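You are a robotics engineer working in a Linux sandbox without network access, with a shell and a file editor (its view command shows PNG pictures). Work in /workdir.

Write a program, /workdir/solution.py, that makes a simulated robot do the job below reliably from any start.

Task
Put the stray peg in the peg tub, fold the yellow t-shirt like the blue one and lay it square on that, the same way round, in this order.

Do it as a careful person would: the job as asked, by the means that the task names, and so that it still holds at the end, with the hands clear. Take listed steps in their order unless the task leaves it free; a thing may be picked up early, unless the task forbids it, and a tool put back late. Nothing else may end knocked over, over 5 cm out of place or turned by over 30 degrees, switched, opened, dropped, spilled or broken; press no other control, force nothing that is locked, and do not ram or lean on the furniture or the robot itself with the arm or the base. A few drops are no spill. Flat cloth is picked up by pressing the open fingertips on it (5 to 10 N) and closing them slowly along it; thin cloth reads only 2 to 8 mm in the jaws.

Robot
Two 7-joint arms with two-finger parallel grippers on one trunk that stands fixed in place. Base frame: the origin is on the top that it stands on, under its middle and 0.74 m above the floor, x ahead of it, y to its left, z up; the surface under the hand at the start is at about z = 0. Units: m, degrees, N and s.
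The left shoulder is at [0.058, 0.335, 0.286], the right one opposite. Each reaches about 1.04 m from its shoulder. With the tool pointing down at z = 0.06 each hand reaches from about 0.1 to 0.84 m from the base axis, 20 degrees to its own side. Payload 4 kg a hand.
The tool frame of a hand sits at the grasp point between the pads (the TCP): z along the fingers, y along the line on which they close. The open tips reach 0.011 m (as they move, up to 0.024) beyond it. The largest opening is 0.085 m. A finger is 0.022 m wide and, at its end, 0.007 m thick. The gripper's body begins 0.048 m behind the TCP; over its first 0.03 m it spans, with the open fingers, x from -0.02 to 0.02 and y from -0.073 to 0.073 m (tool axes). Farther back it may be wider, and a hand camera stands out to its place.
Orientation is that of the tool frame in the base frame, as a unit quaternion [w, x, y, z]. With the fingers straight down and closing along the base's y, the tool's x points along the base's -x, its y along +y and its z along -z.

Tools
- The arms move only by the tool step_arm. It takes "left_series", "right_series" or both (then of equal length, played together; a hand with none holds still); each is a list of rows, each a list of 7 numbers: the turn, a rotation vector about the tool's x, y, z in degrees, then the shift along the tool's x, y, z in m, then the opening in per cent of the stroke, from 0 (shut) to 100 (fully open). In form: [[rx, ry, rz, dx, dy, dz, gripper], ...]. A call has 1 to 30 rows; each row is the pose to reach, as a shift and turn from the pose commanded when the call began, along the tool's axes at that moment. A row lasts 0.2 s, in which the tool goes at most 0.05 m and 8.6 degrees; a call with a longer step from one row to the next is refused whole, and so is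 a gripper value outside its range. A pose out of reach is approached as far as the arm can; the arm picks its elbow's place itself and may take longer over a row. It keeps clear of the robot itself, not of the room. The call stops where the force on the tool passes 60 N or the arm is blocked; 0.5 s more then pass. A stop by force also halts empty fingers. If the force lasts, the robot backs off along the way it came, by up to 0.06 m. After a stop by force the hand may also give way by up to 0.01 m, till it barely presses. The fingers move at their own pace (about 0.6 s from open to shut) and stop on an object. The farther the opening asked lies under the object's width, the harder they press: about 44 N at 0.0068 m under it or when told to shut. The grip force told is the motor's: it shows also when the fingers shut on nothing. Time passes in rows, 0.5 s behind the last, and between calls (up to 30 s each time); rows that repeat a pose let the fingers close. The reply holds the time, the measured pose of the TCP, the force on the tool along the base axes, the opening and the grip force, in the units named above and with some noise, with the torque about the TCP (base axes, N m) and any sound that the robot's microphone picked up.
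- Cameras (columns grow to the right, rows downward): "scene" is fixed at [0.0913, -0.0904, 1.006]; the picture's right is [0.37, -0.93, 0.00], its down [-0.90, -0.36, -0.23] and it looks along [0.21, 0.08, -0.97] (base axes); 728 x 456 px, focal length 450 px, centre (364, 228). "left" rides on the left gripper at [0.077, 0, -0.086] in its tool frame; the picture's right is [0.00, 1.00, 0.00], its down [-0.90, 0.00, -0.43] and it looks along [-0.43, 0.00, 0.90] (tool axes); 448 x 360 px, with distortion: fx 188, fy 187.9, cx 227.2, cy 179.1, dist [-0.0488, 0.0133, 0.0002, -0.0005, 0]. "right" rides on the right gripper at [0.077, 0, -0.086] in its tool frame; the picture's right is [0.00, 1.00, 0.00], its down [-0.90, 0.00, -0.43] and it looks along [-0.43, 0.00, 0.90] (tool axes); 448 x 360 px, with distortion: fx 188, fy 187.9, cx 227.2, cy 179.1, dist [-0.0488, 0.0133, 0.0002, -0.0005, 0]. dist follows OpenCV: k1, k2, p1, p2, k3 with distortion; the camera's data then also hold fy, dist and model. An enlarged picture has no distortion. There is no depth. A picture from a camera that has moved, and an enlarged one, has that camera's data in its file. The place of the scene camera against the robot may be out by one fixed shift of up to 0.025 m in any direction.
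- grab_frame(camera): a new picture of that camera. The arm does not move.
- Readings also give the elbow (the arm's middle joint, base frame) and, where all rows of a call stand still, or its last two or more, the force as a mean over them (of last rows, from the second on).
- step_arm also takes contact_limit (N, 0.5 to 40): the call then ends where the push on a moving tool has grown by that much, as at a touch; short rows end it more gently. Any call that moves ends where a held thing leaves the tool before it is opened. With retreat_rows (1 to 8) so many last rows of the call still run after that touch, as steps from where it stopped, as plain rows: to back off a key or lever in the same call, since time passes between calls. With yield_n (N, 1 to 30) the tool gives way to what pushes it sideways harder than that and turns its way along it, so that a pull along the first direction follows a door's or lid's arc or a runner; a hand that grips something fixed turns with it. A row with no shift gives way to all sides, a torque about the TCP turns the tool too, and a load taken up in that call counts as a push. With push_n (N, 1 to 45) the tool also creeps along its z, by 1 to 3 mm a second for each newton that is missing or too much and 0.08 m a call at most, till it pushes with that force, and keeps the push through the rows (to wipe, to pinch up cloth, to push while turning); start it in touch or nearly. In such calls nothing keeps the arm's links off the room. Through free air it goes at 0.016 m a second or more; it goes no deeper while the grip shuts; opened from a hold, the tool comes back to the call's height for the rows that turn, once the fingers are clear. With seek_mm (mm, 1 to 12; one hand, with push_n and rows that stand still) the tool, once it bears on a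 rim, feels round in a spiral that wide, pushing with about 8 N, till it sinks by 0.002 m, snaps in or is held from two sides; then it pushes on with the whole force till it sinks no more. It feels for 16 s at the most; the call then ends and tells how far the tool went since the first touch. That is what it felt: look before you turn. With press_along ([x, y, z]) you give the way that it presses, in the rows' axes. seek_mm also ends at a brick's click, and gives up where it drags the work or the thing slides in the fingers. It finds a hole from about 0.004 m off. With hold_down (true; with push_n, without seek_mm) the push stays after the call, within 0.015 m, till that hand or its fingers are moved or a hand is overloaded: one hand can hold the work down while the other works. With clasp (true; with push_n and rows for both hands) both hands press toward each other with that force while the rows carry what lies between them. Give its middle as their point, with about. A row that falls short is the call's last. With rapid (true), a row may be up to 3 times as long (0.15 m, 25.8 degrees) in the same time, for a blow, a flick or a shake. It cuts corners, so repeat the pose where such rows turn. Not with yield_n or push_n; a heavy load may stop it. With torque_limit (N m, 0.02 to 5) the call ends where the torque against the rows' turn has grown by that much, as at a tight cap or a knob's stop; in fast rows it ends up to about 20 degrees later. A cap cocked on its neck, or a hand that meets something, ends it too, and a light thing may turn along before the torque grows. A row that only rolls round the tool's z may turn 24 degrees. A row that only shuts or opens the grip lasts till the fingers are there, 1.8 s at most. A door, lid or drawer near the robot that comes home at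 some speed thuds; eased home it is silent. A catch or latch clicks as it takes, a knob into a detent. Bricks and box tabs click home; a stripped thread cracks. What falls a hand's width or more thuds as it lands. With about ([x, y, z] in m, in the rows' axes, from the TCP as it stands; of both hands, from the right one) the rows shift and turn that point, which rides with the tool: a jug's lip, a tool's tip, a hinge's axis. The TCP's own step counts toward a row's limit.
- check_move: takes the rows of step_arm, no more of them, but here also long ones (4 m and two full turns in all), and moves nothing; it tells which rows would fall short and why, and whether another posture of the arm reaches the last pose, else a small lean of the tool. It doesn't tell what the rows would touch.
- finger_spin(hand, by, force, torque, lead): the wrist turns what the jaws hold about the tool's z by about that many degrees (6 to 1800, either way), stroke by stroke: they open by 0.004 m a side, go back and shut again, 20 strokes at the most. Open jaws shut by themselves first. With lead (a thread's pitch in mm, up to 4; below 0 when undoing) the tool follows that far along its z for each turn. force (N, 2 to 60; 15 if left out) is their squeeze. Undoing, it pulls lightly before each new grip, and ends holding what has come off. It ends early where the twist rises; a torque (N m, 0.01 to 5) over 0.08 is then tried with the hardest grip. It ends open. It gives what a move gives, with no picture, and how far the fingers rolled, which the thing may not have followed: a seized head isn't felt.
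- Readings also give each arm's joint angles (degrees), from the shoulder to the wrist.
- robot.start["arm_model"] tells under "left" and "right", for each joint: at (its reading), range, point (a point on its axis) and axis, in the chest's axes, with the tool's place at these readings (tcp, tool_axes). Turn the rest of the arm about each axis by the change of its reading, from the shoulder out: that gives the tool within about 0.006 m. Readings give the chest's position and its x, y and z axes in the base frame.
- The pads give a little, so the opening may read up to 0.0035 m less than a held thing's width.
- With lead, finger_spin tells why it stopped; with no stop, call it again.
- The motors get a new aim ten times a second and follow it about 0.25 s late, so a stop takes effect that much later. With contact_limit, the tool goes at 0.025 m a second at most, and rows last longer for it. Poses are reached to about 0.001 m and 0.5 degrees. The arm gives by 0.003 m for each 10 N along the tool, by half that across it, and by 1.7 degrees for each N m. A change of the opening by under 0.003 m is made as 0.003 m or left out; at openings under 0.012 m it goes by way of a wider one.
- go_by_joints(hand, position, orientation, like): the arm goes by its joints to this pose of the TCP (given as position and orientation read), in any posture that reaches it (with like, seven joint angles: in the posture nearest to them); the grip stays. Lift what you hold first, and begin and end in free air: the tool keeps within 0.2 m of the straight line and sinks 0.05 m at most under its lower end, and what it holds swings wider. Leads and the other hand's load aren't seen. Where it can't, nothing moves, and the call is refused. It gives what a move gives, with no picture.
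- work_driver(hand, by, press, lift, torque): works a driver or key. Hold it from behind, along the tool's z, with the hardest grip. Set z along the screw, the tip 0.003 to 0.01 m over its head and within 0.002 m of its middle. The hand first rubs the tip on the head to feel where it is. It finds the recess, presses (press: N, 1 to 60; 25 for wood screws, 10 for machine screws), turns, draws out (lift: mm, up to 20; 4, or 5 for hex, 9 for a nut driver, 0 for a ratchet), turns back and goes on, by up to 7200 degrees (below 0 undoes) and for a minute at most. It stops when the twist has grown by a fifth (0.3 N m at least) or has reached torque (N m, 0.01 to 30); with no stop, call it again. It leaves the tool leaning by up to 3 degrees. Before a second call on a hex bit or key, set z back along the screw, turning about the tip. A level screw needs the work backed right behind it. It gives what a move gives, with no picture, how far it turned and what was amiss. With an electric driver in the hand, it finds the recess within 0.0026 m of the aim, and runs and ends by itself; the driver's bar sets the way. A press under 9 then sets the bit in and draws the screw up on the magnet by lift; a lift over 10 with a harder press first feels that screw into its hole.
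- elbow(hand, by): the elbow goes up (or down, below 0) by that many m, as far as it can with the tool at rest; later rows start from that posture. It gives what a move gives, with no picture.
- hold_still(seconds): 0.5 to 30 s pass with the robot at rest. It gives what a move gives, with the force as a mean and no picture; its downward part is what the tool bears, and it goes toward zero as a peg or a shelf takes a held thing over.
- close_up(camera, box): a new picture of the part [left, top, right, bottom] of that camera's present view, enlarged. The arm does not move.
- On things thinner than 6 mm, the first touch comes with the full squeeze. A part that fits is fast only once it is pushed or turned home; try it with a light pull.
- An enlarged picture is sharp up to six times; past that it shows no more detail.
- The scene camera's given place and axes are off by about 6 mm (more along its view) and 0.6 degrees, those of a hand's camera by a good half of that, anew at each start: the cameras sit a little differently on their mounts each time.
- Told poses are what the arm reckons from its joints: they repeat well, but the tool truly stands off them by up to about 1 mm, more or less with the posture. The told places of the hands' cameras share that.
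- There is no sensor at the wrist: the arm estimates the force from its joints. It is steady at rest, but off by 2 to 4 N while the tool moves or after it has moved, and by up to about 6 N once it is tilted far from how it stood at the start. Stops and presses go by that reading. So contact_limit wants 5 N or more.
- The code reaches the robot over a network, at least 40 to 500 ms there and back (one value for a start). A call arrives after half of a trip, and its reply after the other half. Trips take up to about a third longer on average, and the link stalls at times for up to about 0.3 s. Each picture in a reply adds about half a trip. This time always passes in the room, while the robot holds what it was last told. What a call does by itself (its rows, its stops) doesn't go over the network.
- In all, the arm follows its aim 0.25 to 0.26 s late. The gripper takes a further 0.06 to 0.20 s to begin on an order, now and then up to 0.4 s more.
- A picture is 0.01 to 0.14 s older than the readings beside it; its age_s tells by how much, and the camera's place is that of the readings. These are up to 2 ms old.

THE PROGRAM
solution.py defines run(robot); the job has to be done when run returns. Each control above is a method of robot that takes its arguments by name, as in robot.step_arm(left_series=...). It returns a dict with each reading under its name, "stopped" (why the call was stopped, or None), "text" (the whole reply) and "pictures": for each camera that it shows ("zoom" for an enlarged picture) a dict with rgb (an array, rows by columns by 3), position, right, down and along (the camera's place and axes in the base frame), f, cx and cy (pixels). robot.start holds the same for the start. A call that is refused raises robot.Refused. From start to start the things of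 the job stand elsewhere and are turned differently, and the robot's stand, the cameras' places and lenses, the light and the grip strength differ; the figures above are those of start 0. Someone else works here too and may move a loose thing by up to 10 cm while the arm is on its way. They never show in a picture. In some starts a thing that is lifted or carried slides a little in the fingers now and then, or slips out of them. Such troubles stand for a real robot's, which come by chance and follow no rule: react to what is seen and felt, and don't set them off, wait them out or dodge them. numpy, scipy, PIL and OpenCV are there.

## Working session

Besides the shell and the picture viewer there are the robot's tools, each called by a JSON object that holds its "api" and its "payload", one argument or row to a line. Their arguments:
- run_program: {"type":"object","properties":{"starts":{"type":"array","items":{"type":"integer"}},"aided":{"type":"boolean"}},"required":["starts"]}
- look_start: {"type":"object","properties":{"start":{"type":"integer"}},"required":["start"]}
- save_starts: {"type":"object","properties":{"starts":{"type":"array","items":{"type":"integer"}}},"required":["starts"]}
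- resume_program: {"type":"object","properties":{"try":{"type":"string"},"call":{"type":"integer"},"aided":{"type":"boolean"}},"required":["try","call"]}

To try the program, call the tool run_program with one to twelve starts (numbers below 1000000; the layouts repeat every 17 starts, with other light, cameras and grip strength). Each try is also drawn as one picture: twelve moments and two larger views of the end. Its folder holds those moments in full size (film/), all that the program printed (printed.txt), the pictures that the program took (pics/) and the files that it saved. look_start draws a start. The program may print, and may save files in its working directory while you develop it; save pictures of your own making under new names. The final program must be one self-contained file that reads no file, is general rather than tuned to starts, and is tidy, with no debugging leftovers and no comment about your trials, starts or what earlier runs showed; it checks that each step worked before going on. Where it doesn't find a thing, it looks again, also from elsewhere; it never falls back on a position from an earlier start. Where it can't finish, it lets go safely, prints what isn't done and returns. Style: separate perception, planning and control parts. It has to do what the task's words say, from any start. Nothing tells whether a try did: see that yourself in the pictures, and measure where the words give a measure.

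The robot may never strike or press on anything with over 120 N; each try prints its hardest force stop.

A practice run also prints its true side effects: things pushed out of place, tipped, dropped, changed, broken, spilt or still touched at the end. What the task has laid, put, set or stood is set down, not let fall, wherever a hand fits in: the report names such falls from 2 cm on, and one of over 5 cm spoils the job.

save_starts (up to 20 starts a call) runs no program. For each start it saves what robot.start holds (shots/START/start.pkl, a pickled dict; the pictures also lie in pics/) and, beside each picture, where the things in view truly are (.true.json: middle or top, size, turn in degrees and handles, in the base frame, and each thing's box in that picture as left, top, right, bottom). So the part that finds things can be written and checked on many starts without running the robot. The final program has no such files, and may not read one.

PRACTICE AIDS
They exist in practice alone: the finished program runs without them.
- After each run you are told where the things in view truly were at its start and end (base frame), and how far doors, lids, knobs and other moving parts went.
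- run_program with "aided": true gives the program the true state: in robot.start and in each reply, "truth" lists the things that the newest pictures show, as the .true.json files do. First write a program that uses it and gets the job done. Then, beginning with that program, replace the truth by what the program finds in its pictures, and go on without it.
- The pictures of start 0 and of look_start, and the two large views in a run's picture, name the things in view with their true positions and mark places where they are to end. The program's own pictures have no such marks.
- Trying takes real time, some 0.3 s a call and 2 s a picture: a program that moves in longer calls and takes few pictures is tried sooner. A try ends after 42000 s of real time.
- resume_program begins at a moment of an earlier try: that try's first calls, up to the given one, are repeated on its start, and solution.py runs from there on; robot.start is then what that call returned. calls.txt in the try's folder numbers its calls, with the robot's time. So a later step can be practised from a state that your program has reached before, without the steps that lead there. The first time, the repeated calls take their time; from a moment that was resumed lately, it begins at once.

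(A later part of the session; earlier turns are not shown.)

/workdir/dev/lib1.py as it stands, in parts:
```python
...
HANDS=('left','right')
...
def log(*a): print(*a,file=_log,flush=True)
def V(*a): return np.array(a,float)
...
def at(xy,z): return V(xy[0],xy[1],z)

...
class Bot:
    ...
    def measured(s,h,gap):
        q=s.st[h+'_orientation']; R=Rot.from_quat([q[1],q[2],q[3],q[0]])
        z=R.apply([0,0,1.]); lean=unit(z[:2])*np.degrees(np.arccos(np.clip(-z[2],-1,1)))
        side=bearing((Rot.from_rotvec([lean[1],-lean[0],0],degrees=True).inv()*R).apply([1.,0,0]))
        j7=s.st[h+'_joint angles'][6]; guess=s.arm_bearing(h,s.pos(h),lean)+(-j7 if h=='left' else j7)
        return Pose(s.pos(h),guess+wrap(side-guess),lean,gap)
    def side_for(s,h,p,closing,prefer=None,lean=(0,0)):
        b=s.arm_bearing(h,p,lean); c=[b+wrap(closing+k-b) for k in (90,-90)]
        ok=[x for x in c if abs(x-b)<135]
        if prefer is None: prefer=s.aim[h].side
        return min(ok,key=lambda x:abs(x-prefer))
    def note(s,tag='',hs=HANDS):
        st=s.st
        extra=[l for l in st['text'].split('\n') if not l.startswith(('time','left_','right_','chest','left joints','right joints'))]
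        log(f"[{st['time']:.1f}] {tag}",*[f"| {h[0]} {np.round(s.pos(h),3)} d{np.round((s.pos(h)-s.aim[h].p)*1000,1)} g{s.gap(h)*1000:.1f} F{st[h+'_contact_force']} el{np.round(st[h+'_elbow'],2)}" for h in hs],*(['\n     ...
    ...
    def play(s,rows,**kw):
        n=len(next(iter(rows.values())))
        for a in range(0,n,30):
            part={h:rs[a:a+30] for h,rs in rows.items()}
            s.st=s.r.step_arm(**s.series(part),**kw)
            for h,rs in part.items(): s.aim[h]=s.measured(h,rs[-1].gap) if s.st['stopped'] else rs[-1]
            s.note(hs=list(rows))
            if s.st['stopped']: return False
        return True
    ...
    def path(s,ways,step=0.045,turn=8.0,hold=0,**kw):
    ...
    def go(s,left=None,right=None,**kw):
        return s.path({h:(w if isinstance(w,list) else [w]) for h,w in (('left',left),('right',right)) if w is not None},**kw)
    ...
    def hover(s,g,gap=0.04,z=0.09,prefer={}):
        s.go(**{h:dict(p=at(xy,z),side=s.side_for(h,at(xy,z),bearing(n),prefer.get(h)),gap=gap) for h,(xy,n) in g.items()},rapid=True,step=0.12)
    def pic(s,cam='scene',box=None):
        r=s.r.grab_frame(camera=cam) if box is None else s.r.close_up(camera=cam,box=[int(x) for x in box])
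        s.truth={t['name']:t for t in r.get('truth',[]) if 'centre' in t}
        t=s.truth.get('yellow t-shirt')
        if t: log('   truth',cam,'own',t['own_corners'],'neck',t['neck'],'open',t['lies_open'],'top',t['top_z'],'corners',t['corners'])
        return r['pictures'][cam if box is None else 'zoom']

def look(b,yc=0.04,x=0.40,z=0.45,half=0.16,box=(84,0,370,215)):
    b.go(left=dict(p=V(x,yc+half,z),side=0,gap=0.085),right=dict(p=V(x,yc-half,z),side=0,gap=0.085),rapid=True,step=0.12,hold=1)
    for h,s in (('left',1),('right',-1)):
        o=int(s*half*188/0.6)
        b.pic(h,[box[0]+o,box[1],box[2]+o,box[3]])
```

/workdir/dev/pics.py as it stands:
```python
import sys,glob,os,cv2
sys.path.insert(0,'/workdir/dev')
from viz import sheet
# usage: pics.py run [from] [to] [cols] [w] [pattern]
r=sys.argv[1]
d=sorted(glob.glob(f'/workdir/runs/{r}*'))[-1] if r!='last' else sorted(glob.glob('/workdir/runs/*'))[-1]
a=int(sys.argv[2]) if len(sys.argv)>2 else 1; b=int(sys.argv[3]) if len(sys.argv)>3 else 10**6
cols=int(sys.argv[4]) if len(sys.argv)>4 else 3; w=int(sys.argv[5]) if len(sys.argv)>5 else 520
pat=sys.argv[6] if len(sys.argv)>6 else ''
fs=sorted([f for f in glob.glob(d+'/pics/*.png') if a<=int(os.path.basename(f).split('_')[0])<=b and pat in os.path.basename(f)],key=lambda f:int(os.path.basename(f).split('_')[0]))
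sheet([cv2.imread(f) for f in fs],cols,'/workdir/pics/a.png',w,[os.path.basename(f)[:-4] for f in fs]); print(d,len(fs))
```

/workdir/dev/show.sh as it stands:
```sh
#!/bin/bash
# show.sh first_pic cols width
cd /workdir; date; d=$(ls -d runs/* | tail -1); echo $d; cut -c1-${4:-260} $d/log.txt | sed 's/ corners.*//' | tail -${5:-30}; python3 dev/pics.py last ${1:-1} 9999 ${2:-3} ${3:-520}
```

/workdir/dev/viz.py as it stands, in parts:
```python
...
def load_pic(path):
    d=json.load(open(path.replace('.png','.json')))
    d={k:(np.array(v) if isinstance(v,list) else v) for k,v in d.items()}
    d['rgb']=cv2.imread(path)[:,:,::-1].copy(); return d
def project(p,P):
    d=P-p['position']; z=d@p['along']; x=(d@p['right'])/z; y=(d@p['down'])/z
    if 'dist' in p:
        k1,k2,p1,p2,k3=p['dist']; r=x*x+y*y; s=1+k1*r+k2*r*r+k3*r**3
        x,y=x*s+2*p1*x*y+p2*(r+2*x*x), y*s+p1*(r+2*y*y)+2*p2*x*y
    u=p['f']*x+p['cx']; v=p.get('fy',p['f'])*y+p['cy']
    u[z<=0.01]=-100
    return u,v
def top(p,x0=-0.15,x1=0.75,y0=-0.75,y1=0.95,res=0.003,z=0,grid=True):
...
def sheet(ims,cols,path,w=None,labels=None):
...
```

View /workdir/pics/a.png

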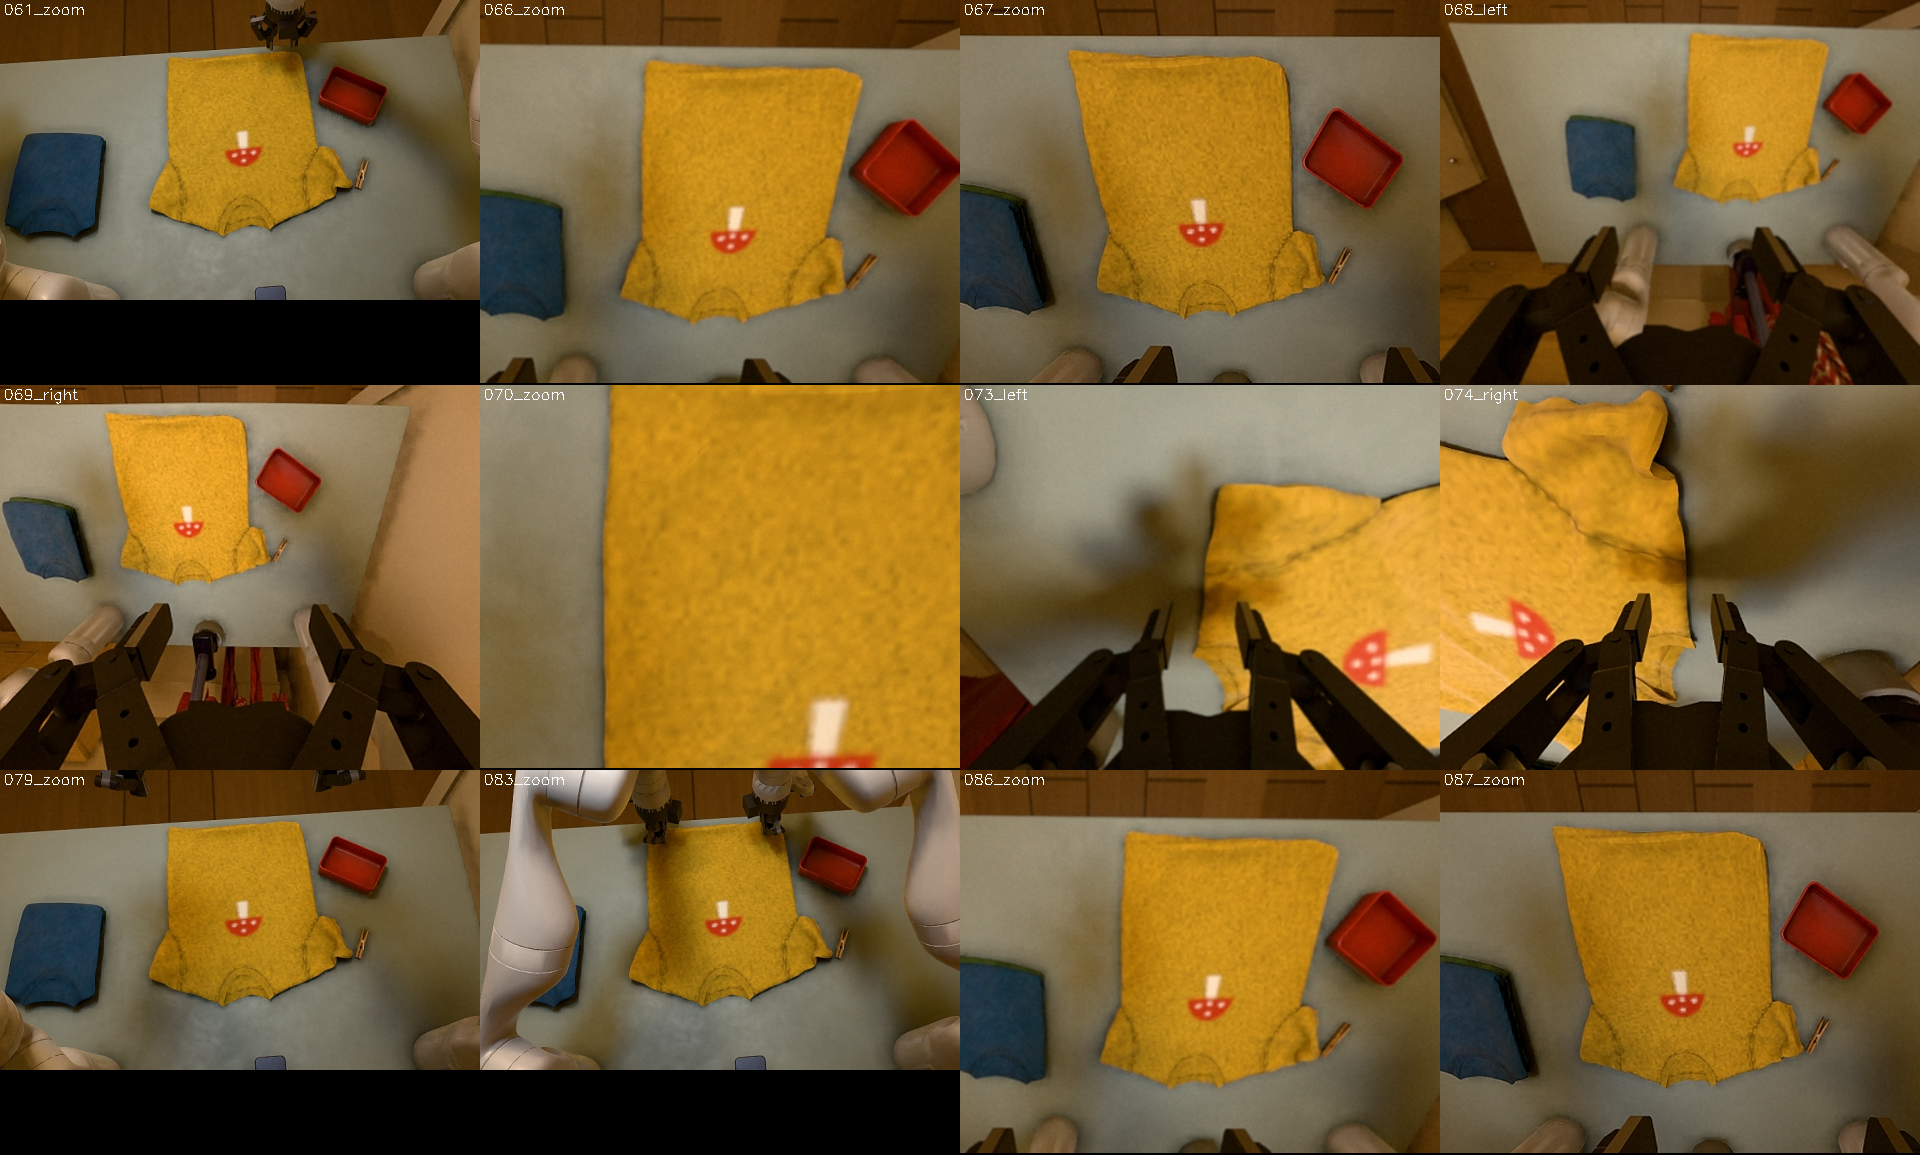

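```bash
cd /workdir; cat > dev/st1.py <<'EOF'
import sys,time; sys.path.insert(0,'dev')
from viz import *
A=load_pic('runs/009_start10/pics/066_zoom.png'); B=load_pic('runs/009_start10/pics/067_zoom.png')
for p in (A,B): print({k:v for k,v in p.items() if k!='rgb'},p['rgb'].shape)
res=0.0015
xs=np.arange(0.66,0.14,-res); ys=np.arange(0.30,-0.26,-res)
X,Y=np.meshgrid(xs,ys,indexing='ij')
def feat(p):
    g=np.log(p['rgb'].astype('f4')@np.array([.5,.4,.1],'f4')+10)
    return g
def warp(p,g,z,dx=0):
    u,v=project(p,np.stack([X+dx,Y,np.full_like(X,z)],-1))
    w=cv2.remap(g,u.astype('f4'),v.astype('f4'),cv2.INTER_LINEAR)
    w=cv2.GaussianBlur(w,(0,0),1.0)-cv2.GaussianBlur(w,(0,0),3.5)
    return w/np.sqrt(cv2.GaussianBlur(w*w,(0,0),4)+1e-6)
ga,gb=feat(A),feat(B)
zs=np.arange(-0.015,0.05,0.002)
def sweep(dx):
    S=[]
    for z in zs:
        a,b=warp(A,ga,z,dx/2),warp(B,gb,z,-dx/2)
        S.append(cv2.GaussianBlur(a*b,(0,0),4))
    return np.array(S)
t=time.time()
best=None
for dx in np.arange(-0.008,0.0081,0.002):
    S=sweep(dx); m=S.max(0)[80:260,80:260].mean(); print(round(dx,4),m)
    if best is None or m>best[0]: best=(m,dx,S)
print(time.time()-t)
S=best[2]; k=S.argmax(0).clip(1,len(zs)-2); i,j=np.indices(k.shape)
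a,b,c=S[k-1,i,j],S[k,i,j],S[k+1,i,j]
H=zs[k]+0.002*np.clip(0.5*(a-c)/(a-2*b+c-1e-9),-1,1)
im=cv2.applyColorMap(np.clip((H+0.01)/0.045*255,0,255).astype('u1'),cv2.COLORMAP_TURBO)
t=top(B,0.14,0.66,-0.26,0.30,res)
sheet([t,im,cv2.cvtColor((b.clip(0,1)*255).astype('u1'),cv2.COLOR_GRAY2BGR)],3,'pics/a.png',560)
print(np.round(H[60:280:30,80:270:25]*1000,1))
EOF
python3 dev/st1.py
```

```text
{'position': array([0.4761, 0.2004, 0.5351]), 'right': array([ 9.e-04, -1.e+00, -6.e-04]), 'down': array([-0.9026, -0.001 ,  0.4303]), 'along': array([-4.303e-01,  1.000e-04, -9.026e-01]), 'f': 281.7, 'cx': 145.2, 'cy': 285.4, 'age_s': 0.045} (358, 448, 3)
{'position': array([ 0.4774, -0.1213,  0.5353]), 'right': array([ 0.0036, -1.    , -0.0045]), 'down': array([-0.901 , -0.0053,  0.4338]), 'along': array([-0.4338,  0.0025, -0.9011]), 'f': 282.2, 'cx': 302.5, 'cy': 285.9, 'age_s': 0.045} (358, 448, 3)
-0.008 0.47825736
-0.006 0.34145495
-0.004 0.32435608
-0.002 0.33218068
0.0 0.34071434
0.002 0.3413864
0.004 0.3493142
0.006 0.36054116
0.008 0.36164704
3.2331795692443848
[[ -1.3  -0.8  35.7  -2.2  -3.7   0.5  22.6   4.3]
 [  0.3  -3.6  -4.1  -2.1  16.9  44.   -3.4  -3.5]
 [  1.4  -5.6  -1.3  -4.2  -6.4  -5.3  -2.5 -15. ]
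 [  1.   -4.   -4.9  -2.1  -2.4  -3.8  -5.1 -10.2]
 [ -3.9  -6.3  -2.4   3.2  -5.4  -7.3  22.9  -5.1]
 [  3.5  -5.1  -6.8  -8.7  -3.8  -1.5  -4.5  -1.1]
 [  2.9  -4.9  -7.9  -6.1  -8.   -8.   42.4  -5. ]
 [  3.2  16.5  -9.3   0.8  45.   -5.2  26.3  36.6]]
```

View /workdir/pics/a.png

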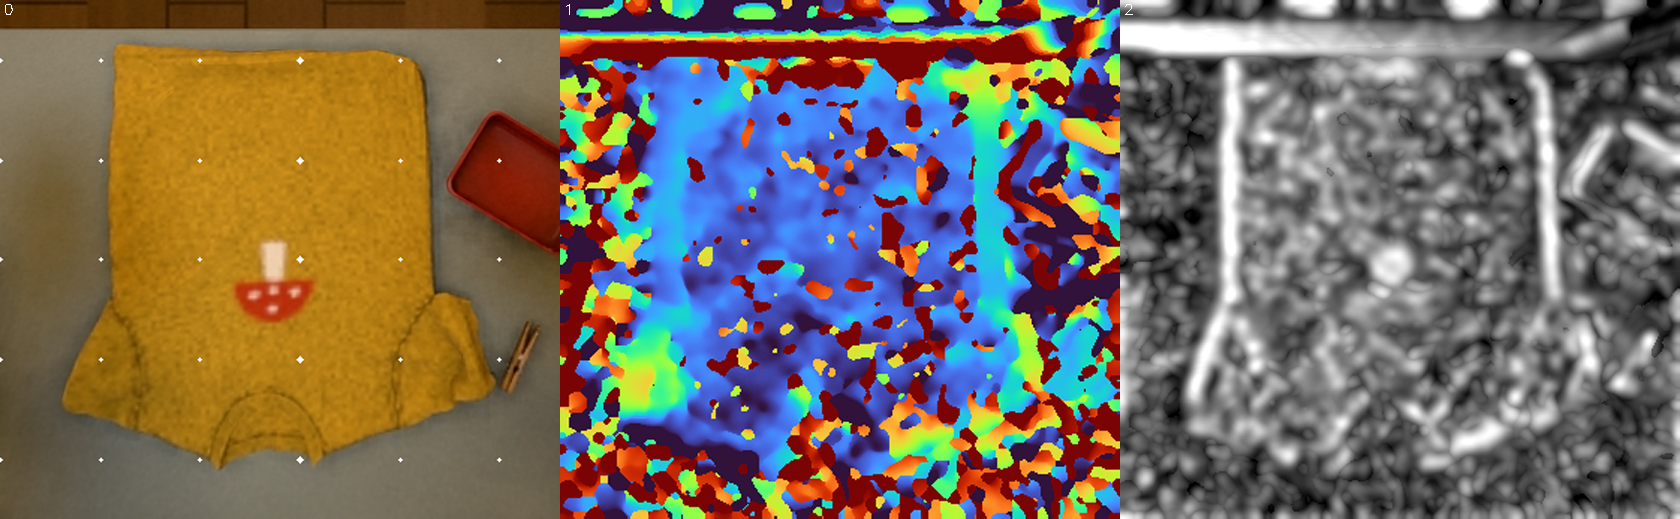

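```bash
cd /workdir; cat > dev/st1.py <<'EOF'
import sys,time; sys.path.insert(0,'dev')
from viz import *
from scipy.optimize import minimize
from scipy.spatial.transform import Rotation as Rot
A=load_pic('runs/009_start10/pics/066_zoom.png'); B=load_pic('runs/009_start10/pics/067_zoom.png')
res=0.0015
xs=np.arange(0.66,0.14,-res); ys=np.arange(0.30,-0.26,-res)
X,Y=np.meshgrid(xs,ys,indexing='ij')
def feat(p):
    return np.log(p['rgb'].astype('f4')@np.array([.5,.4,.1],'f4')+10)
def warp(p,g,z,d=(0,0)):
    u,v=project(p,np.stack([X+d[0],Y+d[1],np.full_like(X,z)],-1))
    w=cv2.remap(g,u.astype('f4'),v.astype('f4'),cv2.INTER_CUBIC)
    w=cv2.GaussianBlur(w,(0,0),1.0)-cv2.GaussianBlur(w,(0,0),3.5)
    return w/np.sqrt(cv2.GaussianBlur(w*w,(0,0),3)+1e-6)
ga,gb=feat(A),feat(B)
a=warp(A,ga,0.004); b=warp(B,gb,0.004)
pts=[];ds=[]
for i in range(70,280,35):
    for j in range(100,260,35):
        r=cv2.matchTemplate(b[i-32:i+32,j-32:j+32],a[i-20:i+20,j-20:j+20],cv2.TM_CCOEFF_NORMED)
        _,m,_,(u,v)=cv2.minMaxLoc(r); print((v-12,u-12,round(m,2)),end=' ')
        if m>0.35: pts.append((xs[i],ys[j],1)); ds.append((-(v-12)*res,-(u-12)*res))
    print()
C=np.linalg.lstsq(np.array(pts),np.array(ds),rcond=None)[0]; print(C)
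D=np.stack([X,Y,X*0+1],-1)@C
zs=np.arange(-0.005,0.05,0.002)
S=np.array([cv2.GaussianBlur(warp(A,ga,z)*warp(B,gb,z,(D[...,0],D[...,1])),(0,0),4) for z in zs]).astype('f4')
def sgm(C,p1=0.03,p2=0.5):
    out=np.zeros_like(C)
    for ax in (1,2):
        c=np.moveaxis(C,ax,0); o=np.moveaxis(out,ax,0)
        for rng in (range(len(c)),range(len(c)-1,-1,-1)):
            L=None
            for i in rng:
                if L is None: L=c[i].copy()
                else:
                    m=L.min(0); n=np.minimum(L,m+p2); n[1:]=np.minimum(n[1:],L[:-1]+p1); n[:-1]=np.minimum(n[:-1],L[1:]+p1); L=c[i]+n-m
                o[i]+=L
    return out
t=time.time(); G=-sgm(1-S,0.4,4); print(time.time()-t)
ims=[top(B,0.14,0.66,-0.26,0.30,res)]
for T in (S,G):
    k=T.argmax(0).clip(1,len(zs)-2); i,j=np.indices(k.shape)
    a,b,c=T[k-1,i,j],T[k,i,j],T[k+1,i,j]
    H=zs[k]+0.002*np.clip(0.5*(a-c)/(a-2*b+c-1e-9),-1,1)
    ims.append(cv2.applyColorMap(np.clip((H+0.005)/0.04*255,0,255).astype('u1'),cv2.COLORMAP_TURBO))
sheet(ims,3,'pics/a.png',560)
print(np.round(H[60:280:30,80:270:25]*1000,1))
EOF
python3 dev/st1.py
```

```text
(-7, 2, 0.87) (-7, 3, 0.85) (-7, 3, 0.87) (-7, 2, 0.83) (-8, 2, 0.75) 
(-7, 3, 0.87) (-7, 3, 0.93) (-7, 3, 0.9) (-7, 3, 0.87) (-8, 3, 0.89) 
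(-7, 3, 0.85) (-7, 3, 0.89) (-7, 3, 0.89) (-7, 3, 0.89) (-8, 3, 0.9) 
(-7, 4, 0.85) (-7, 3, 0.86) (-7, 3, 0.91) (-8, 3, 0.88) (-8, 3, 0.88) 
(-7, 3, 0.8) (-7, 4, 0.87) (-8, 4, 0.96) (-8, 4, 0.93) (-8, 4, 0.87) 
(-7, 3, 0.79) (-8, 4, 0.9) (-8, 4, 0.88) (-8, 4, 0.87) (-8, 4, 0.85) 
[[-0.00359184  0.00783673]
 [-0.00666667  0.00047619]
 [ 0.01292204 -0.00814224]]
0.09223508834838867
[[ 4.1  4.5  4.3  3.7  4.   6.   7.9 13. ]
 [ 5.8  3.6  3.2  3.1  3.1  3.4  4.4  4.7]
 [ 6.9  2.9  3.   3.1  3.2  3.6  4.4  3.6]
 [ 7.3  3.4  2.9  4.8  4.3  5.   4.4  3.5]
 [ 6.6  2.9  4.7  3.9  3.1  3.1  4.4  4.4]
 [12.1  4.2  3.1  3.   3.1  3.6  4.1  4.6]
 [12.3  5.   2.9  3.2  3.5  4.5  4.9  7.4]
 [ 9.8  3.1  3.7  5.5  5.4  4.7  5.   5.1]]
```

View /workdir/pics/a.png

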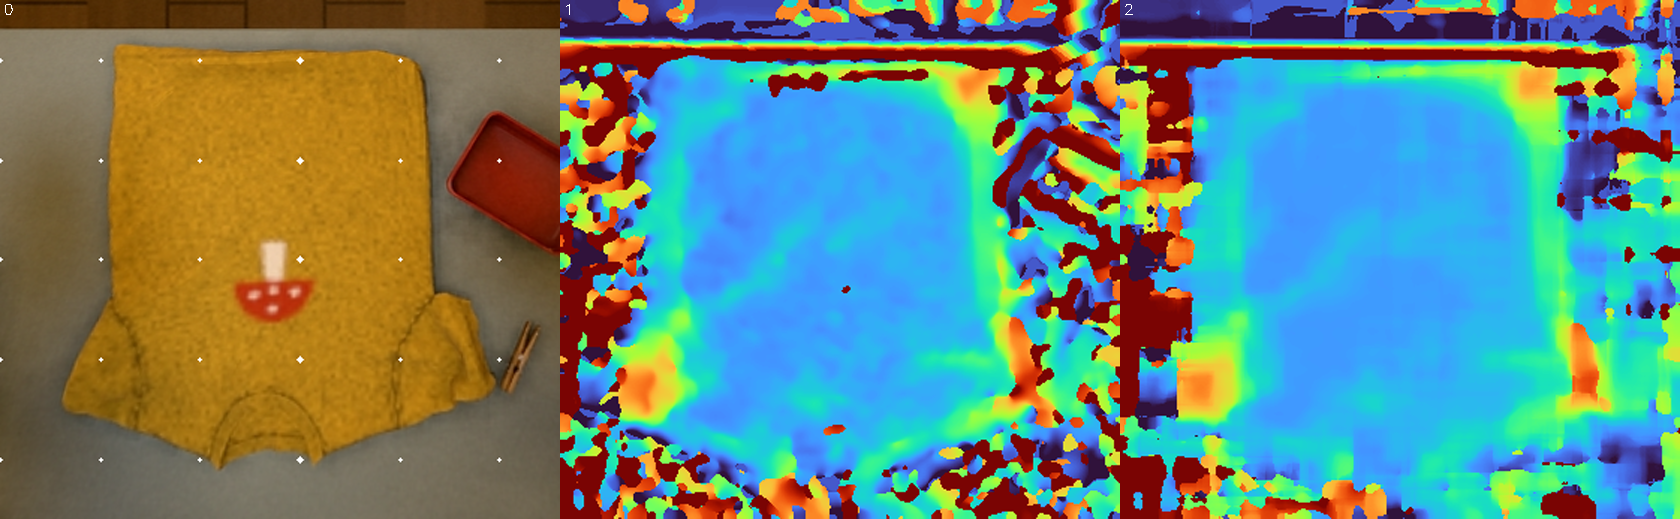

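```bash
cd /workdir; python3 - <<'EOF'
s=open('dev/lib1.py').read()
s=s.replace("""            for h,rs in part.items(): s.aim[h]=s.measured(h,rs[-1].gap) if s.st['stopped'] else rs[-1]
            s.note(hs=list(rows))
            if s.st['stopped']: return False""","""            short=bool(s.st['stopped']) or 'out of reach' in s.st['text']
            for h,rs in part.items(): s.aim[h]=s.measured(h,rs[-1].gap) if short else rs[-1]
            s.note(hs=list(rows))
            if short: return False""")
s=s.replace("""        if t: log('   truth',cam,""","""        if t and t['own_corners']!=getattr(s,'_oc',0): s._oc=t['own_corners']; log('   truth',cam,""")
s+='''
def qpinch(b,g,z=0.0235,n=5):
    b.go(**{h:[dict(p=at(xy,z+0.012),lean=l),dict(p=at(xy,z),lean=l,rows=2),dict(p=at(xy,z+0.002),lean=l,gap=0,rows=n)] for h,(xy,l) in g.items()})
'''
open('dev/lib1.py','w').write(s)
EOF
cat > dev/e6.py <<'EOF'
def run(robot):
    b=Bot(robot)
    b.go(right=dict(p=V(0.55,-0.1,0.2)))
    g={'left':(V(0.220,0.14),V(1,-0.3)/1.044),'right':(V(0.224,-0.075),V(1,0.3)/1.044)}
    b.hover(g,z=0.07,prefer={'left':60,'right':-60})
    qpinch(b,{h:(xy,V(0,0)) for h,(xy,n) in g.items()})
    b.pic('left'); b.pic('right')
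    b.go(**{h:[dict(p=at(xy+V(0.05,0),0.15)),dict(p=at(xy+V(0.15,0),0.46))] for h,(xy,n) in g.items()})
    b.pic('scene',[130,20,560,420])
    b.go(**{h:[dict(p=at(xy+V(-0.03,0),0.46))] for h,(xy,n) in g.items()})
    b.go(**{h:[dict(p=at(xy+V(0.0,0),0.36)),dict(p=at(xy+V(0.3,0),0.06)),dict(p=at(xy+V(0.345,0),0.03))] for h,(xy,n) in g.items()})
    b.pic('scene',[130,20,560,420])
    b.go(**{h:[dict(gap=0.03),dict(p=at(xy+V(0.36,0),0.12))] for h,(xy,n) in g.items()})
    look(b)
EOF
cat dev/lib1.py dev/e6.py > solution.py
```

```text
(no output)
```

{"api": "resume_program", "payload": {
  "try": "008_start10",
  "call": 45,
  "aided": true
}}

```text
start 10: the program ran to its end; ended at 118 s after 15 calls; force stops 0; side effects: none; picture: runs/010_start10/film.png
truly, at the start (base frame, m): stray peg middle [0.327, -0.015, 0.005], turned 157.0 degrees; peg tub top [0.473, -0.218, 0.004], turned 59.0 degrees; yellow t-shirt middle [0.465, 0.177, 0.022], its own corners (two of the hem, then the upper outer ends) [[0.515, 0.192, 0.005], [0.498, 0.18, 0.002], [0.419, 0.227, 0.001], [0.562, 0.114, 0.001]], the middle of its top edge [0.425, 0.125, 0.002], 23% lying open; peg tub middle [0.473, -0.218, 0.02], turned 59.0 degrees; folded blue t-shirt middle [0.316, 0.416, 0.031], turned 84.0 degrees; folded green t-shirt middle [0.318, 0.43, 0.01], turned 81.0 degrees
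truly, at the end (base frame, m): stray peg middle [0.299, -0.217, 0.005], turned 157.0 degrees; peg tub top [0.473, -0.218, 0.004], turned 59.0 degrees; yellow t-shirt middle [0.41, 0.023, 0.006], its own corners (two of the hem, then the upper outer ends) [[0.243, -0.118, 0.002], [0.224, 0.146, 0.002], [0.45, 0.155, 0.017], [0.465, -0.09, 0.025]], the middle of its top edge [0.598, 0.034, 0.002], 82% lying open
```

```bash
cd /workdir; bash dev/show.sh 1 4 400
```

```text
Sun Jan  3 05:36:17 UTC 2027
runs/010_start10
[96.6]  | r [ 0.55 -0.1   0.2 ] d[ 0.4 -0.5 -0.1] g40.5 F[0.1, -0.6, 0.8] el[ 0.33 -0.31  0.61]
[99.4]  | l [0.22  0.14  0.069] d[ 0.3  0.  -0.7] g40.0 F[-0.1, 1.8, 1.0] el[0.14 0.19 0.68] | r [ 0.225 -0.074  0.071] d[1.3 0.8 0.6] g40.5 F[-0.5, 1.2, 1.5] el[ 0.1  -0.15  0.66]
[102.5]  | l [0.221 0.139 0.027] d[ 1.3 -0.6  1.2] g2.5 F[0.2, 0.5, 4.6] el[0.2  0.16 0.65] | r [ 0.226 -0.074  0.026] d[1.6 1.1 1. ] g2.5 F[1.0, 0.9, 4.6] el[ 0.14 -0.11  0.64]
   truth left own [[0.571, -0.117, 0.002], [0.605, 0.187, 0.006], [0.275, 0.2, 0.001], [0.266, -0.194, 0.011]] neck [0.188, 0.034, 0.005] open 0.88 top 0.027
[106.3]  | l [0.37  0.139 0.46 ] d[ 0.  -0.7  0.4] g2.5 F[-0.5, -0.2, -0.2] el[0.1  0.29 0.7 ] | r [ 0.375 -0.076  0.46 ] d[ 1.3 -1.1  0.2] g2.5 F[0.9, -0.6, -0.4] el[ 0.11 -0.23  0.69]
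   truth scene own [[0.423, -0.11, 0.055], [0.432, 0.146, 0.052], [0.314, 0.186, 0.341], [0.303, -0.108, 0.348]] neck [0.339, 0.034, 0.426] open 0.15 top 0.449
[108.6]  | l [0.191 0.139 0.46 ] d[ 1.3 -0.7  0. ] g2.5 F[0.3, 0.4, 0.5] el[0.02 0.4  0.7 ] | r [ 0.196 -0.076  0.461] d[ 1.5 -1.3  0.6] g2.5 F[0.8, -0.4, 0.7] el[ 0.07 -0.36  0.71]
[112.2]  | l [0.566 0.14  0.03 ] d[1.1 0.2 0.2] g2.5 F[-0.3, 0.5, 1.7] el[0.34 0.18 0.56] | r [ 0.57  -0.075  0.03 ] d[1.3 0.4 0.4] g2.5 F[-1.3, 0.6, 0.4] el[ 0.32 -0.1   0.53]
   truth scene own [[0.243, -0.118, 0.002], [0.224, 0.146, 0.002], [0.452, 0.154, 0.018], [0.466, -0.094, 0.025]] neck [0.583, 0.035, 0.022] open 0.79 top 0.036
[114.9]  | l [0.58  0.14  0.119] d[ 0.2  0.2 -1. ] g30.5 F[0.0, 0.7, -0.4] el[0.32 0.2  0.59] | r [ 0.584 -0.074  0.119] d[ 0.4  0.5 -0.6] g30.5 F[0.9, 1.2, 0.4] el[ 0.3  -0.12  0.56]
[117.6]  | l [0.4   0.2   0.449] d[ 0.3  0.  -0.6] g85.3 F[-0.8, 0.2, 0.3] el[0.11 0.31 0.7 ] | r [ 0.401 -0.121  0.45 ] d[ 1.1 -1.   0.2] g85.3 F[0.6, -0.2, 0.2] el[ 0.13 -0.26  0.7 ]
   truth left own [[0.243, -0.118, 0.002], [0.224, 0.146, 0.002], [0.45, 0.155, 0.017], [0.465, -0.09, 0.025]] neck [0.598, 0.034, 0.002] open 0.82 top 0.031
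/workdir/runs/010_start10 7
```

View /workdir/pics/a.png

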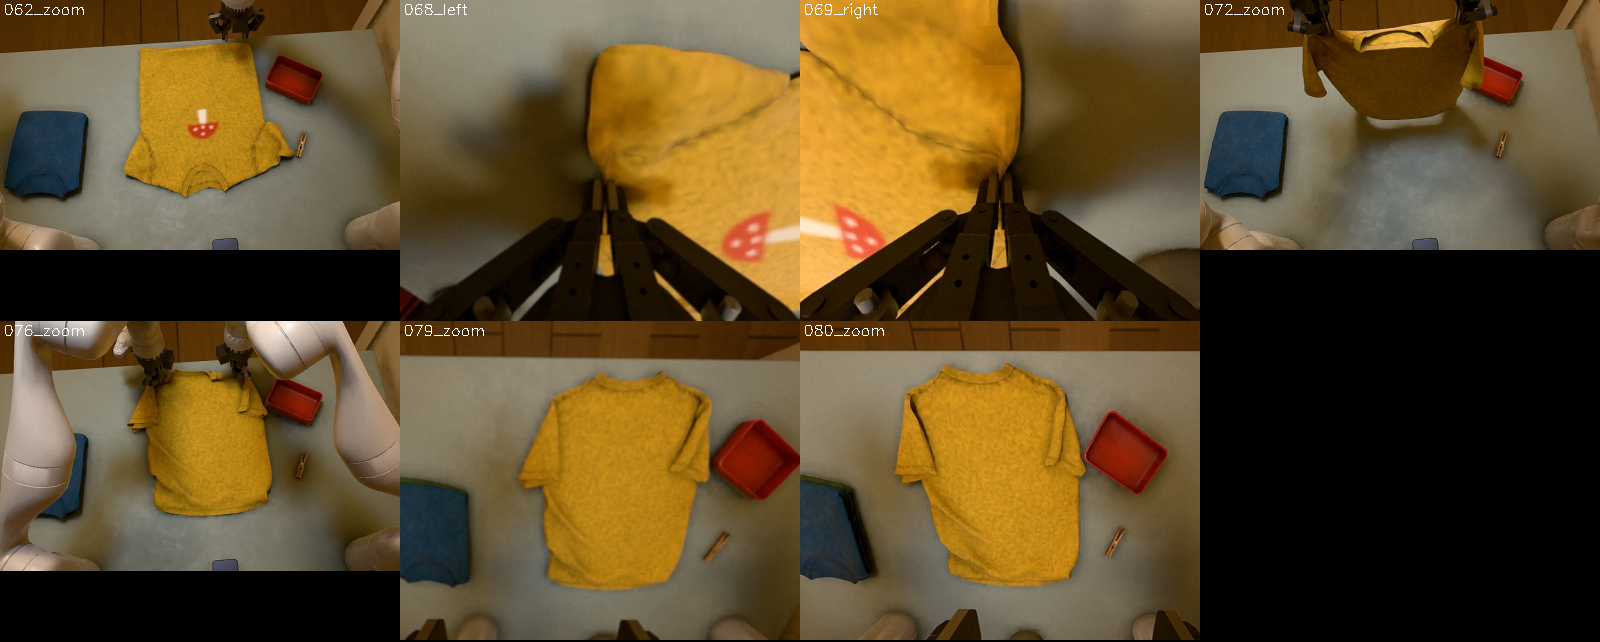

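```bash
cd /workdir; cat > dev/tv.py <<'EOF'
"""tv.py run [k ...]: stereo top view of the k-th last pairs of zoom pictures (start-10 alignment)"""
import sys,glob,os; sys.path.insert(0,'/workdir/dev')
from viz import *
res=0.0015
def sgm(C,p1,p2):
    out=np.zeros_like(C)
    for ax in (1,2):
        c=np.moveaxis(C,ax,0); o=np.moveaxis(out,ax,0)
        for rng in (range(len(c)),range(len(c)-1,-1,-1)):
            L=None
            for i in rng:
                if L is None: L=c[i].copy()
                else:
                    m=L.min(0); n=np.minimum(L,m+p2); n[1:]=np.minimum(n[1:],L[:-1]+p1); n[:-1]=np.minimum(n[:-1],L[1:]+p1); L=c[i]+n-m
                o[i]+=L
    return out
def stereo(A,B,x0=0.1,x1=0.66,yc=None):
    if yc is None: yc=(A['position'][1]+B['position'][1])/2
    xs=np.arange(x1,x0,-res); ys=np.arange(yc+0.28,yc-0.28,-res)
    X,Y=np.meshgrid(xs,ys,indexing='ij')
    D=np.stack([X,Y-yc+0.04,X*0+1],-1)@np.array([[-0.00359184,0.00783673],[-0.00666667,0.00047619],[0.01292204,-0.00814224]])
    def get(p,im,z,s):
        u,v=project(p,np.stack([X+s*D[...,0]/2,Y+s*D[...,1]/2,z+0*X],-1))
        return cv2.remap(im,u.astype('f4'),v.astype('f4'),cv2.INTER_CUBIC)
    def warp(p,g,z,s):
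        w=get(p,g,z,s); w=cv2.GaussianBlur(w,(0,0),1.0)-cv2.GaussianBlur(w,(0,0),3.0)
        return w/np.sqrt(cv2.GaussianBlur(w*w,(0,0),2.5)+1e-6)
    ga,gb=[np.log(p['rgb'].astype('f4')@np.array([.5,.4,.1],'f4')+10) for p in (A,B)]
    zs=np.arange(-0.004,0.095,0.0025)
    S=np.array([cv2.GaussianBlur(warp(A,ga,z,-1)*warp(B,gb,z,1),(0,0),2) for z in zs]).astype('f4')
    T=-sgm(1-S,0.4,4)
    k=T.argmax(0).clip(1,len(zs)-2); i,j=np.indices(k.shape)
    a,b,c=T[k-1,i,j],T[k,i,j],T[k+1,i,j]
    H=zs[k]+0.0025*np.clip(0.5*(a-c)/(a-2*b+c-1e-9),-1,1)
    ca,cb=get(A,A['rgb'],H,-1),get(B,B['rgb'],H,1)
    def yel(c): c=c.astype('f4'); return (c[...,2]<0.4*c[...,0])&(c[...,1]>0.5*c[...,0])&(c[...,0]>60)
    m=yel(ca)&yel(cb)
    cs,_=cv2.findContours(m.astype('u1'),cv2.RETR_EXTERNAL,cv2.CHAIN_APPROX_NONE); c=max(cs,key=cv2.contourArea)
    m=cv2.drawContours(np.zeros(m.shape,'u1'),[c],-1,1,-1)>0
    poly=cv2.approxPolyDP(c,3,True)[:,0]
    print('area %.4f'%(m.sum()*res*res),' '.join('(%.3f,%.3f)'%(xs[i],ys[j]) for j,i in poly))
    im=np.where(m[...,None],cb,get(B,B['rgb'],0*H,1))[:,:,::-1].copy()
    hm=cv2.applyColorMap(np.clip((H+0.003)/HM*255,0,255).astype('u1'),cv2.COLORMAP_TURBO)*m[...,None]
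    out=[]
    for o in (im,hm):
        o=cv2.resize(o,None,fx=1.3,fy=1.3)
        for x in np.arange(0.1,0.7,0.1):
            for y in np.arange(-0.4,0.8,0.1):
                c=(int(round((ys[0]-y)/res*1.3)),int(round((xs[0]-x)/res*1.3)))
                cv2.circle(o,c,3 if abs(y)<1e-6 and abs(x-.4)<1e-6 else 1,(255,255,255),-1)
        out.append(o)
    return out
HM=0.05
if __name__=='__main__':
    r=sys.argv[1]
    d=sorted(glob.glob(f'/workdir/runs/{r}*'))[-1] if r!='last' else sorted(glob.glob('/workdir/runs/*'))[-1]
    fs=sorted(glob.glob(d+'/pics/*zoom.png'),key=lambda f:int(os.path.basename(f).split('_')[0]))
    P=[p for p in map(load_pic,fs) if p['position'][2]<0.7]
    pairs=list(zip(P[::2],P[1::2])); n=int(sys.argv[2]) if len(sys.argv)>2 else len(pairs)
    if len(sys.argv)>3: HM=float(sys.argv[3])
    o=[stereo(*p) for p in pairs[-n:]]
    sheet([x[0] for x in o]+[x[1] for x in o],len(o) if len(o)>1 else 2,'/workdir/pics/b.png',None if len(o)<4 else 400)
EOF
python3 dev/tv.py last; cat runs/010_start10/calls.txt | tail -4
```

```text
area 0.1169 (0.573,0.152) (0.441,0.222) (0.419,0.209) (0.428,0.171) (0.398,0.162) (0.369,0.170) (0.305,0.159) (0.288,0.144) (0.254,0.155) (0.227,0.153) (0.224,0.140) (0.197,0.107) (0.191,0.009) (0.204,0.009) (0.189,-0.001) (0.194,-0.025) (0.206,-0.027) (0.194,-0.028) (0.192,-0.040) (0.204,-0.078) (0.221,-0.075) (0.222,-0.112) (0.269,-0.133) (0.429,-0.135) (0.449,-0.147) (0.534,-0.118) (0.524,-0.117) (0.524,-0.108) (0.566,-0.105) (0.587,-0.081) (0.594,-0.030) (0.594,0.096)
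57 114.9 s step_arm
58 117.6 s step_arm
59 117.7 s close_up
60 117.8 s close_up
```

View /workdir/pics/b.png

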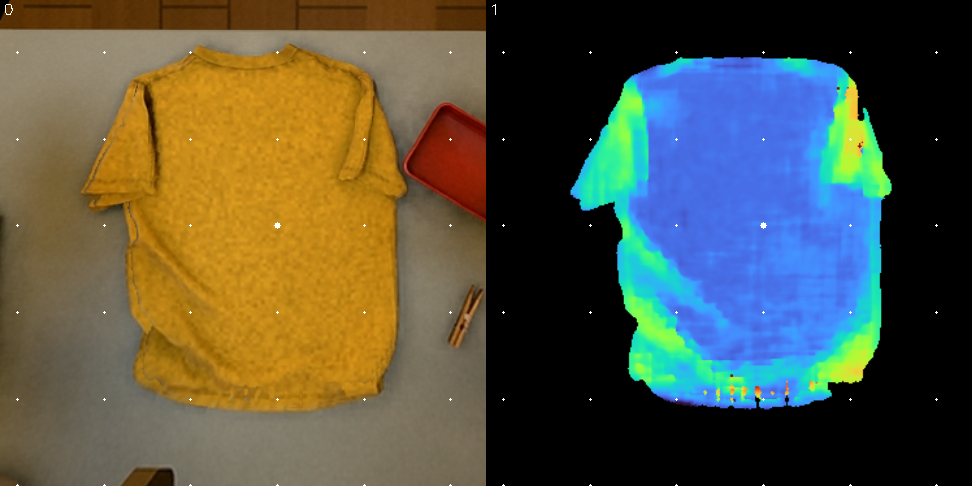

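```bash
cd /workdir; cat >> dev/lib1.py <<'EOF'
def grip(b,g,gap=0.04,z=0.0235,prefer={},leans={}):
    """g: {hand:(xy,closing bearing)}"""
    w={}
    for h,(xy,c) in g.items():
        l=leans.get(h,V(0,0)); sd=b.side_for(h,at(xy,0.05),c,prefer.get(h))
        w[h]=[dict(p=at(xy,0.075),side=sd,gap=gap,lean=l,step=0.12),dict(p=at(xy,z+0.012),lean=l,rows=2),dict(p=at(xy,z),lean=l,rows=2),dict(p=at(xy,z+0.002),lean=l,gap=0,rows=5)]
    b.go(rapid=True,**w)
def release(b,hs,up=0.10,gap=0.025,shift={}):
    b.go(rapid=True,**{h:[dict(p=b.aim[h].p+V(0,0,0.002),lean=b.aim[h].lean,gap=gap,rows=3),dict(p=b.aim[h].p+at(shift.get(h,(0,0)),0.03),lean=b.aim[h].lean,rows=2),dict(p=b.aim[h].p+at(shift.get(h,(0,0)),up),step=0.1)] for h in hs})
def arc(a,c,top,end=0.035,n=5,over=0.0):
    out=[]
    for t in np.linspace(0,1,n+1)[1:]:
        s=(1-np.cos(np.pi*t))/2*0.5+t*0.5
        out.append(dict(p=at(a+(c-a)*s,0.0255+(end-0.0255)*t+top*np.sin(np.pi*t)),step=0.03))
    return out
EOF
cat > dev/e7.py <<'EOF'
def run(robot):
    b=Bot(robot)
    grip(b,{'left':(V(0.226,0.145),-40),'right':(V(0.230,-0.116),40)},prefer={'left':30,'right':-30})
    b.go(left=[dict(p=V(0.225,0.15,0.07)),dict(p=V(0.205,0.168,0.05)),dict(p=V(0.2,0.17,0.03))],right=[dict(p=V(0.225,-0.12,0.07)),dict(p=V(0.205,-0.126,0.05)),dict(p=V(0.2,-0.128,0.03))])
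    release(b,HANDS); look(b)
    a,c=V(0.435,0.212),V(0.445,0.03)
    b.go(right=dict(p=V(0.4,-0.22,0.3)),rapid=True,step=0.12)
    grip(b,{'left':(a,90)},prefer={'left':0})
    b.go(left=arc(a,c,0.06)); release(b,['left']); look(b)
EOF
cat dev/lib1.py dev/e7.py > solution.py
```

```text
(no output)
```

{"api": "resume_program", "payload": {
  "try": "010_start10",
  "call": 60,
  "aided": true
}}

```text
start 10: the program ran to its end; ended at 144 s after 14 calls; force stops 0; side effects: none; picture: runs/011_start10/film.png
truly, at the start (base frame, m): stray peg middle [0.327, -0.015, 0.005], turned 157.0 degrees; peg tub top [0.473, -0.218, 0.004], turned 59.0 degrees; yellow t-shirt middle [0.465, 0.177, 0.022], its own corners (two of the hem, then the upper outer ends) [[0.515, 0.192, 0.005], [0.498, 0.18, 0.002], [0.419, 0.227, 0.001], [0.562, 0.114, 0.001]], the middle of its top edge [0.425, 0.125, 0.002], 23% lying open; peg tub middle [0.473, -0.218, 0.02], turned 59.0 degrees; folded blue t-shirt middle [0.316, 0.416, 0.031], turned 84.0 degrees; folded green t-shirt middle [0.318, 0.43, 0.01], turned 81.0 degrees
truly, at the end (base frame, m): stray peg middle [0.299, -0.217, 0.005], turned 157.0 degrees; peg tub top [0.473, -0.218, 0.004], turned 59.0 degrees; yellow t-shirt middle [0.371, 0.002, 0.007], its own corners (two of the hem, then the upper outer ends) [[0.198, -0.136, 0.002], [0.176, 0.167, 0.012], [0.421, 0.063, 0.005], [0.42, -0.095, 0.026]], the middle of its top edge [0.556, 0.023, 0.002], 70% lying open
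```

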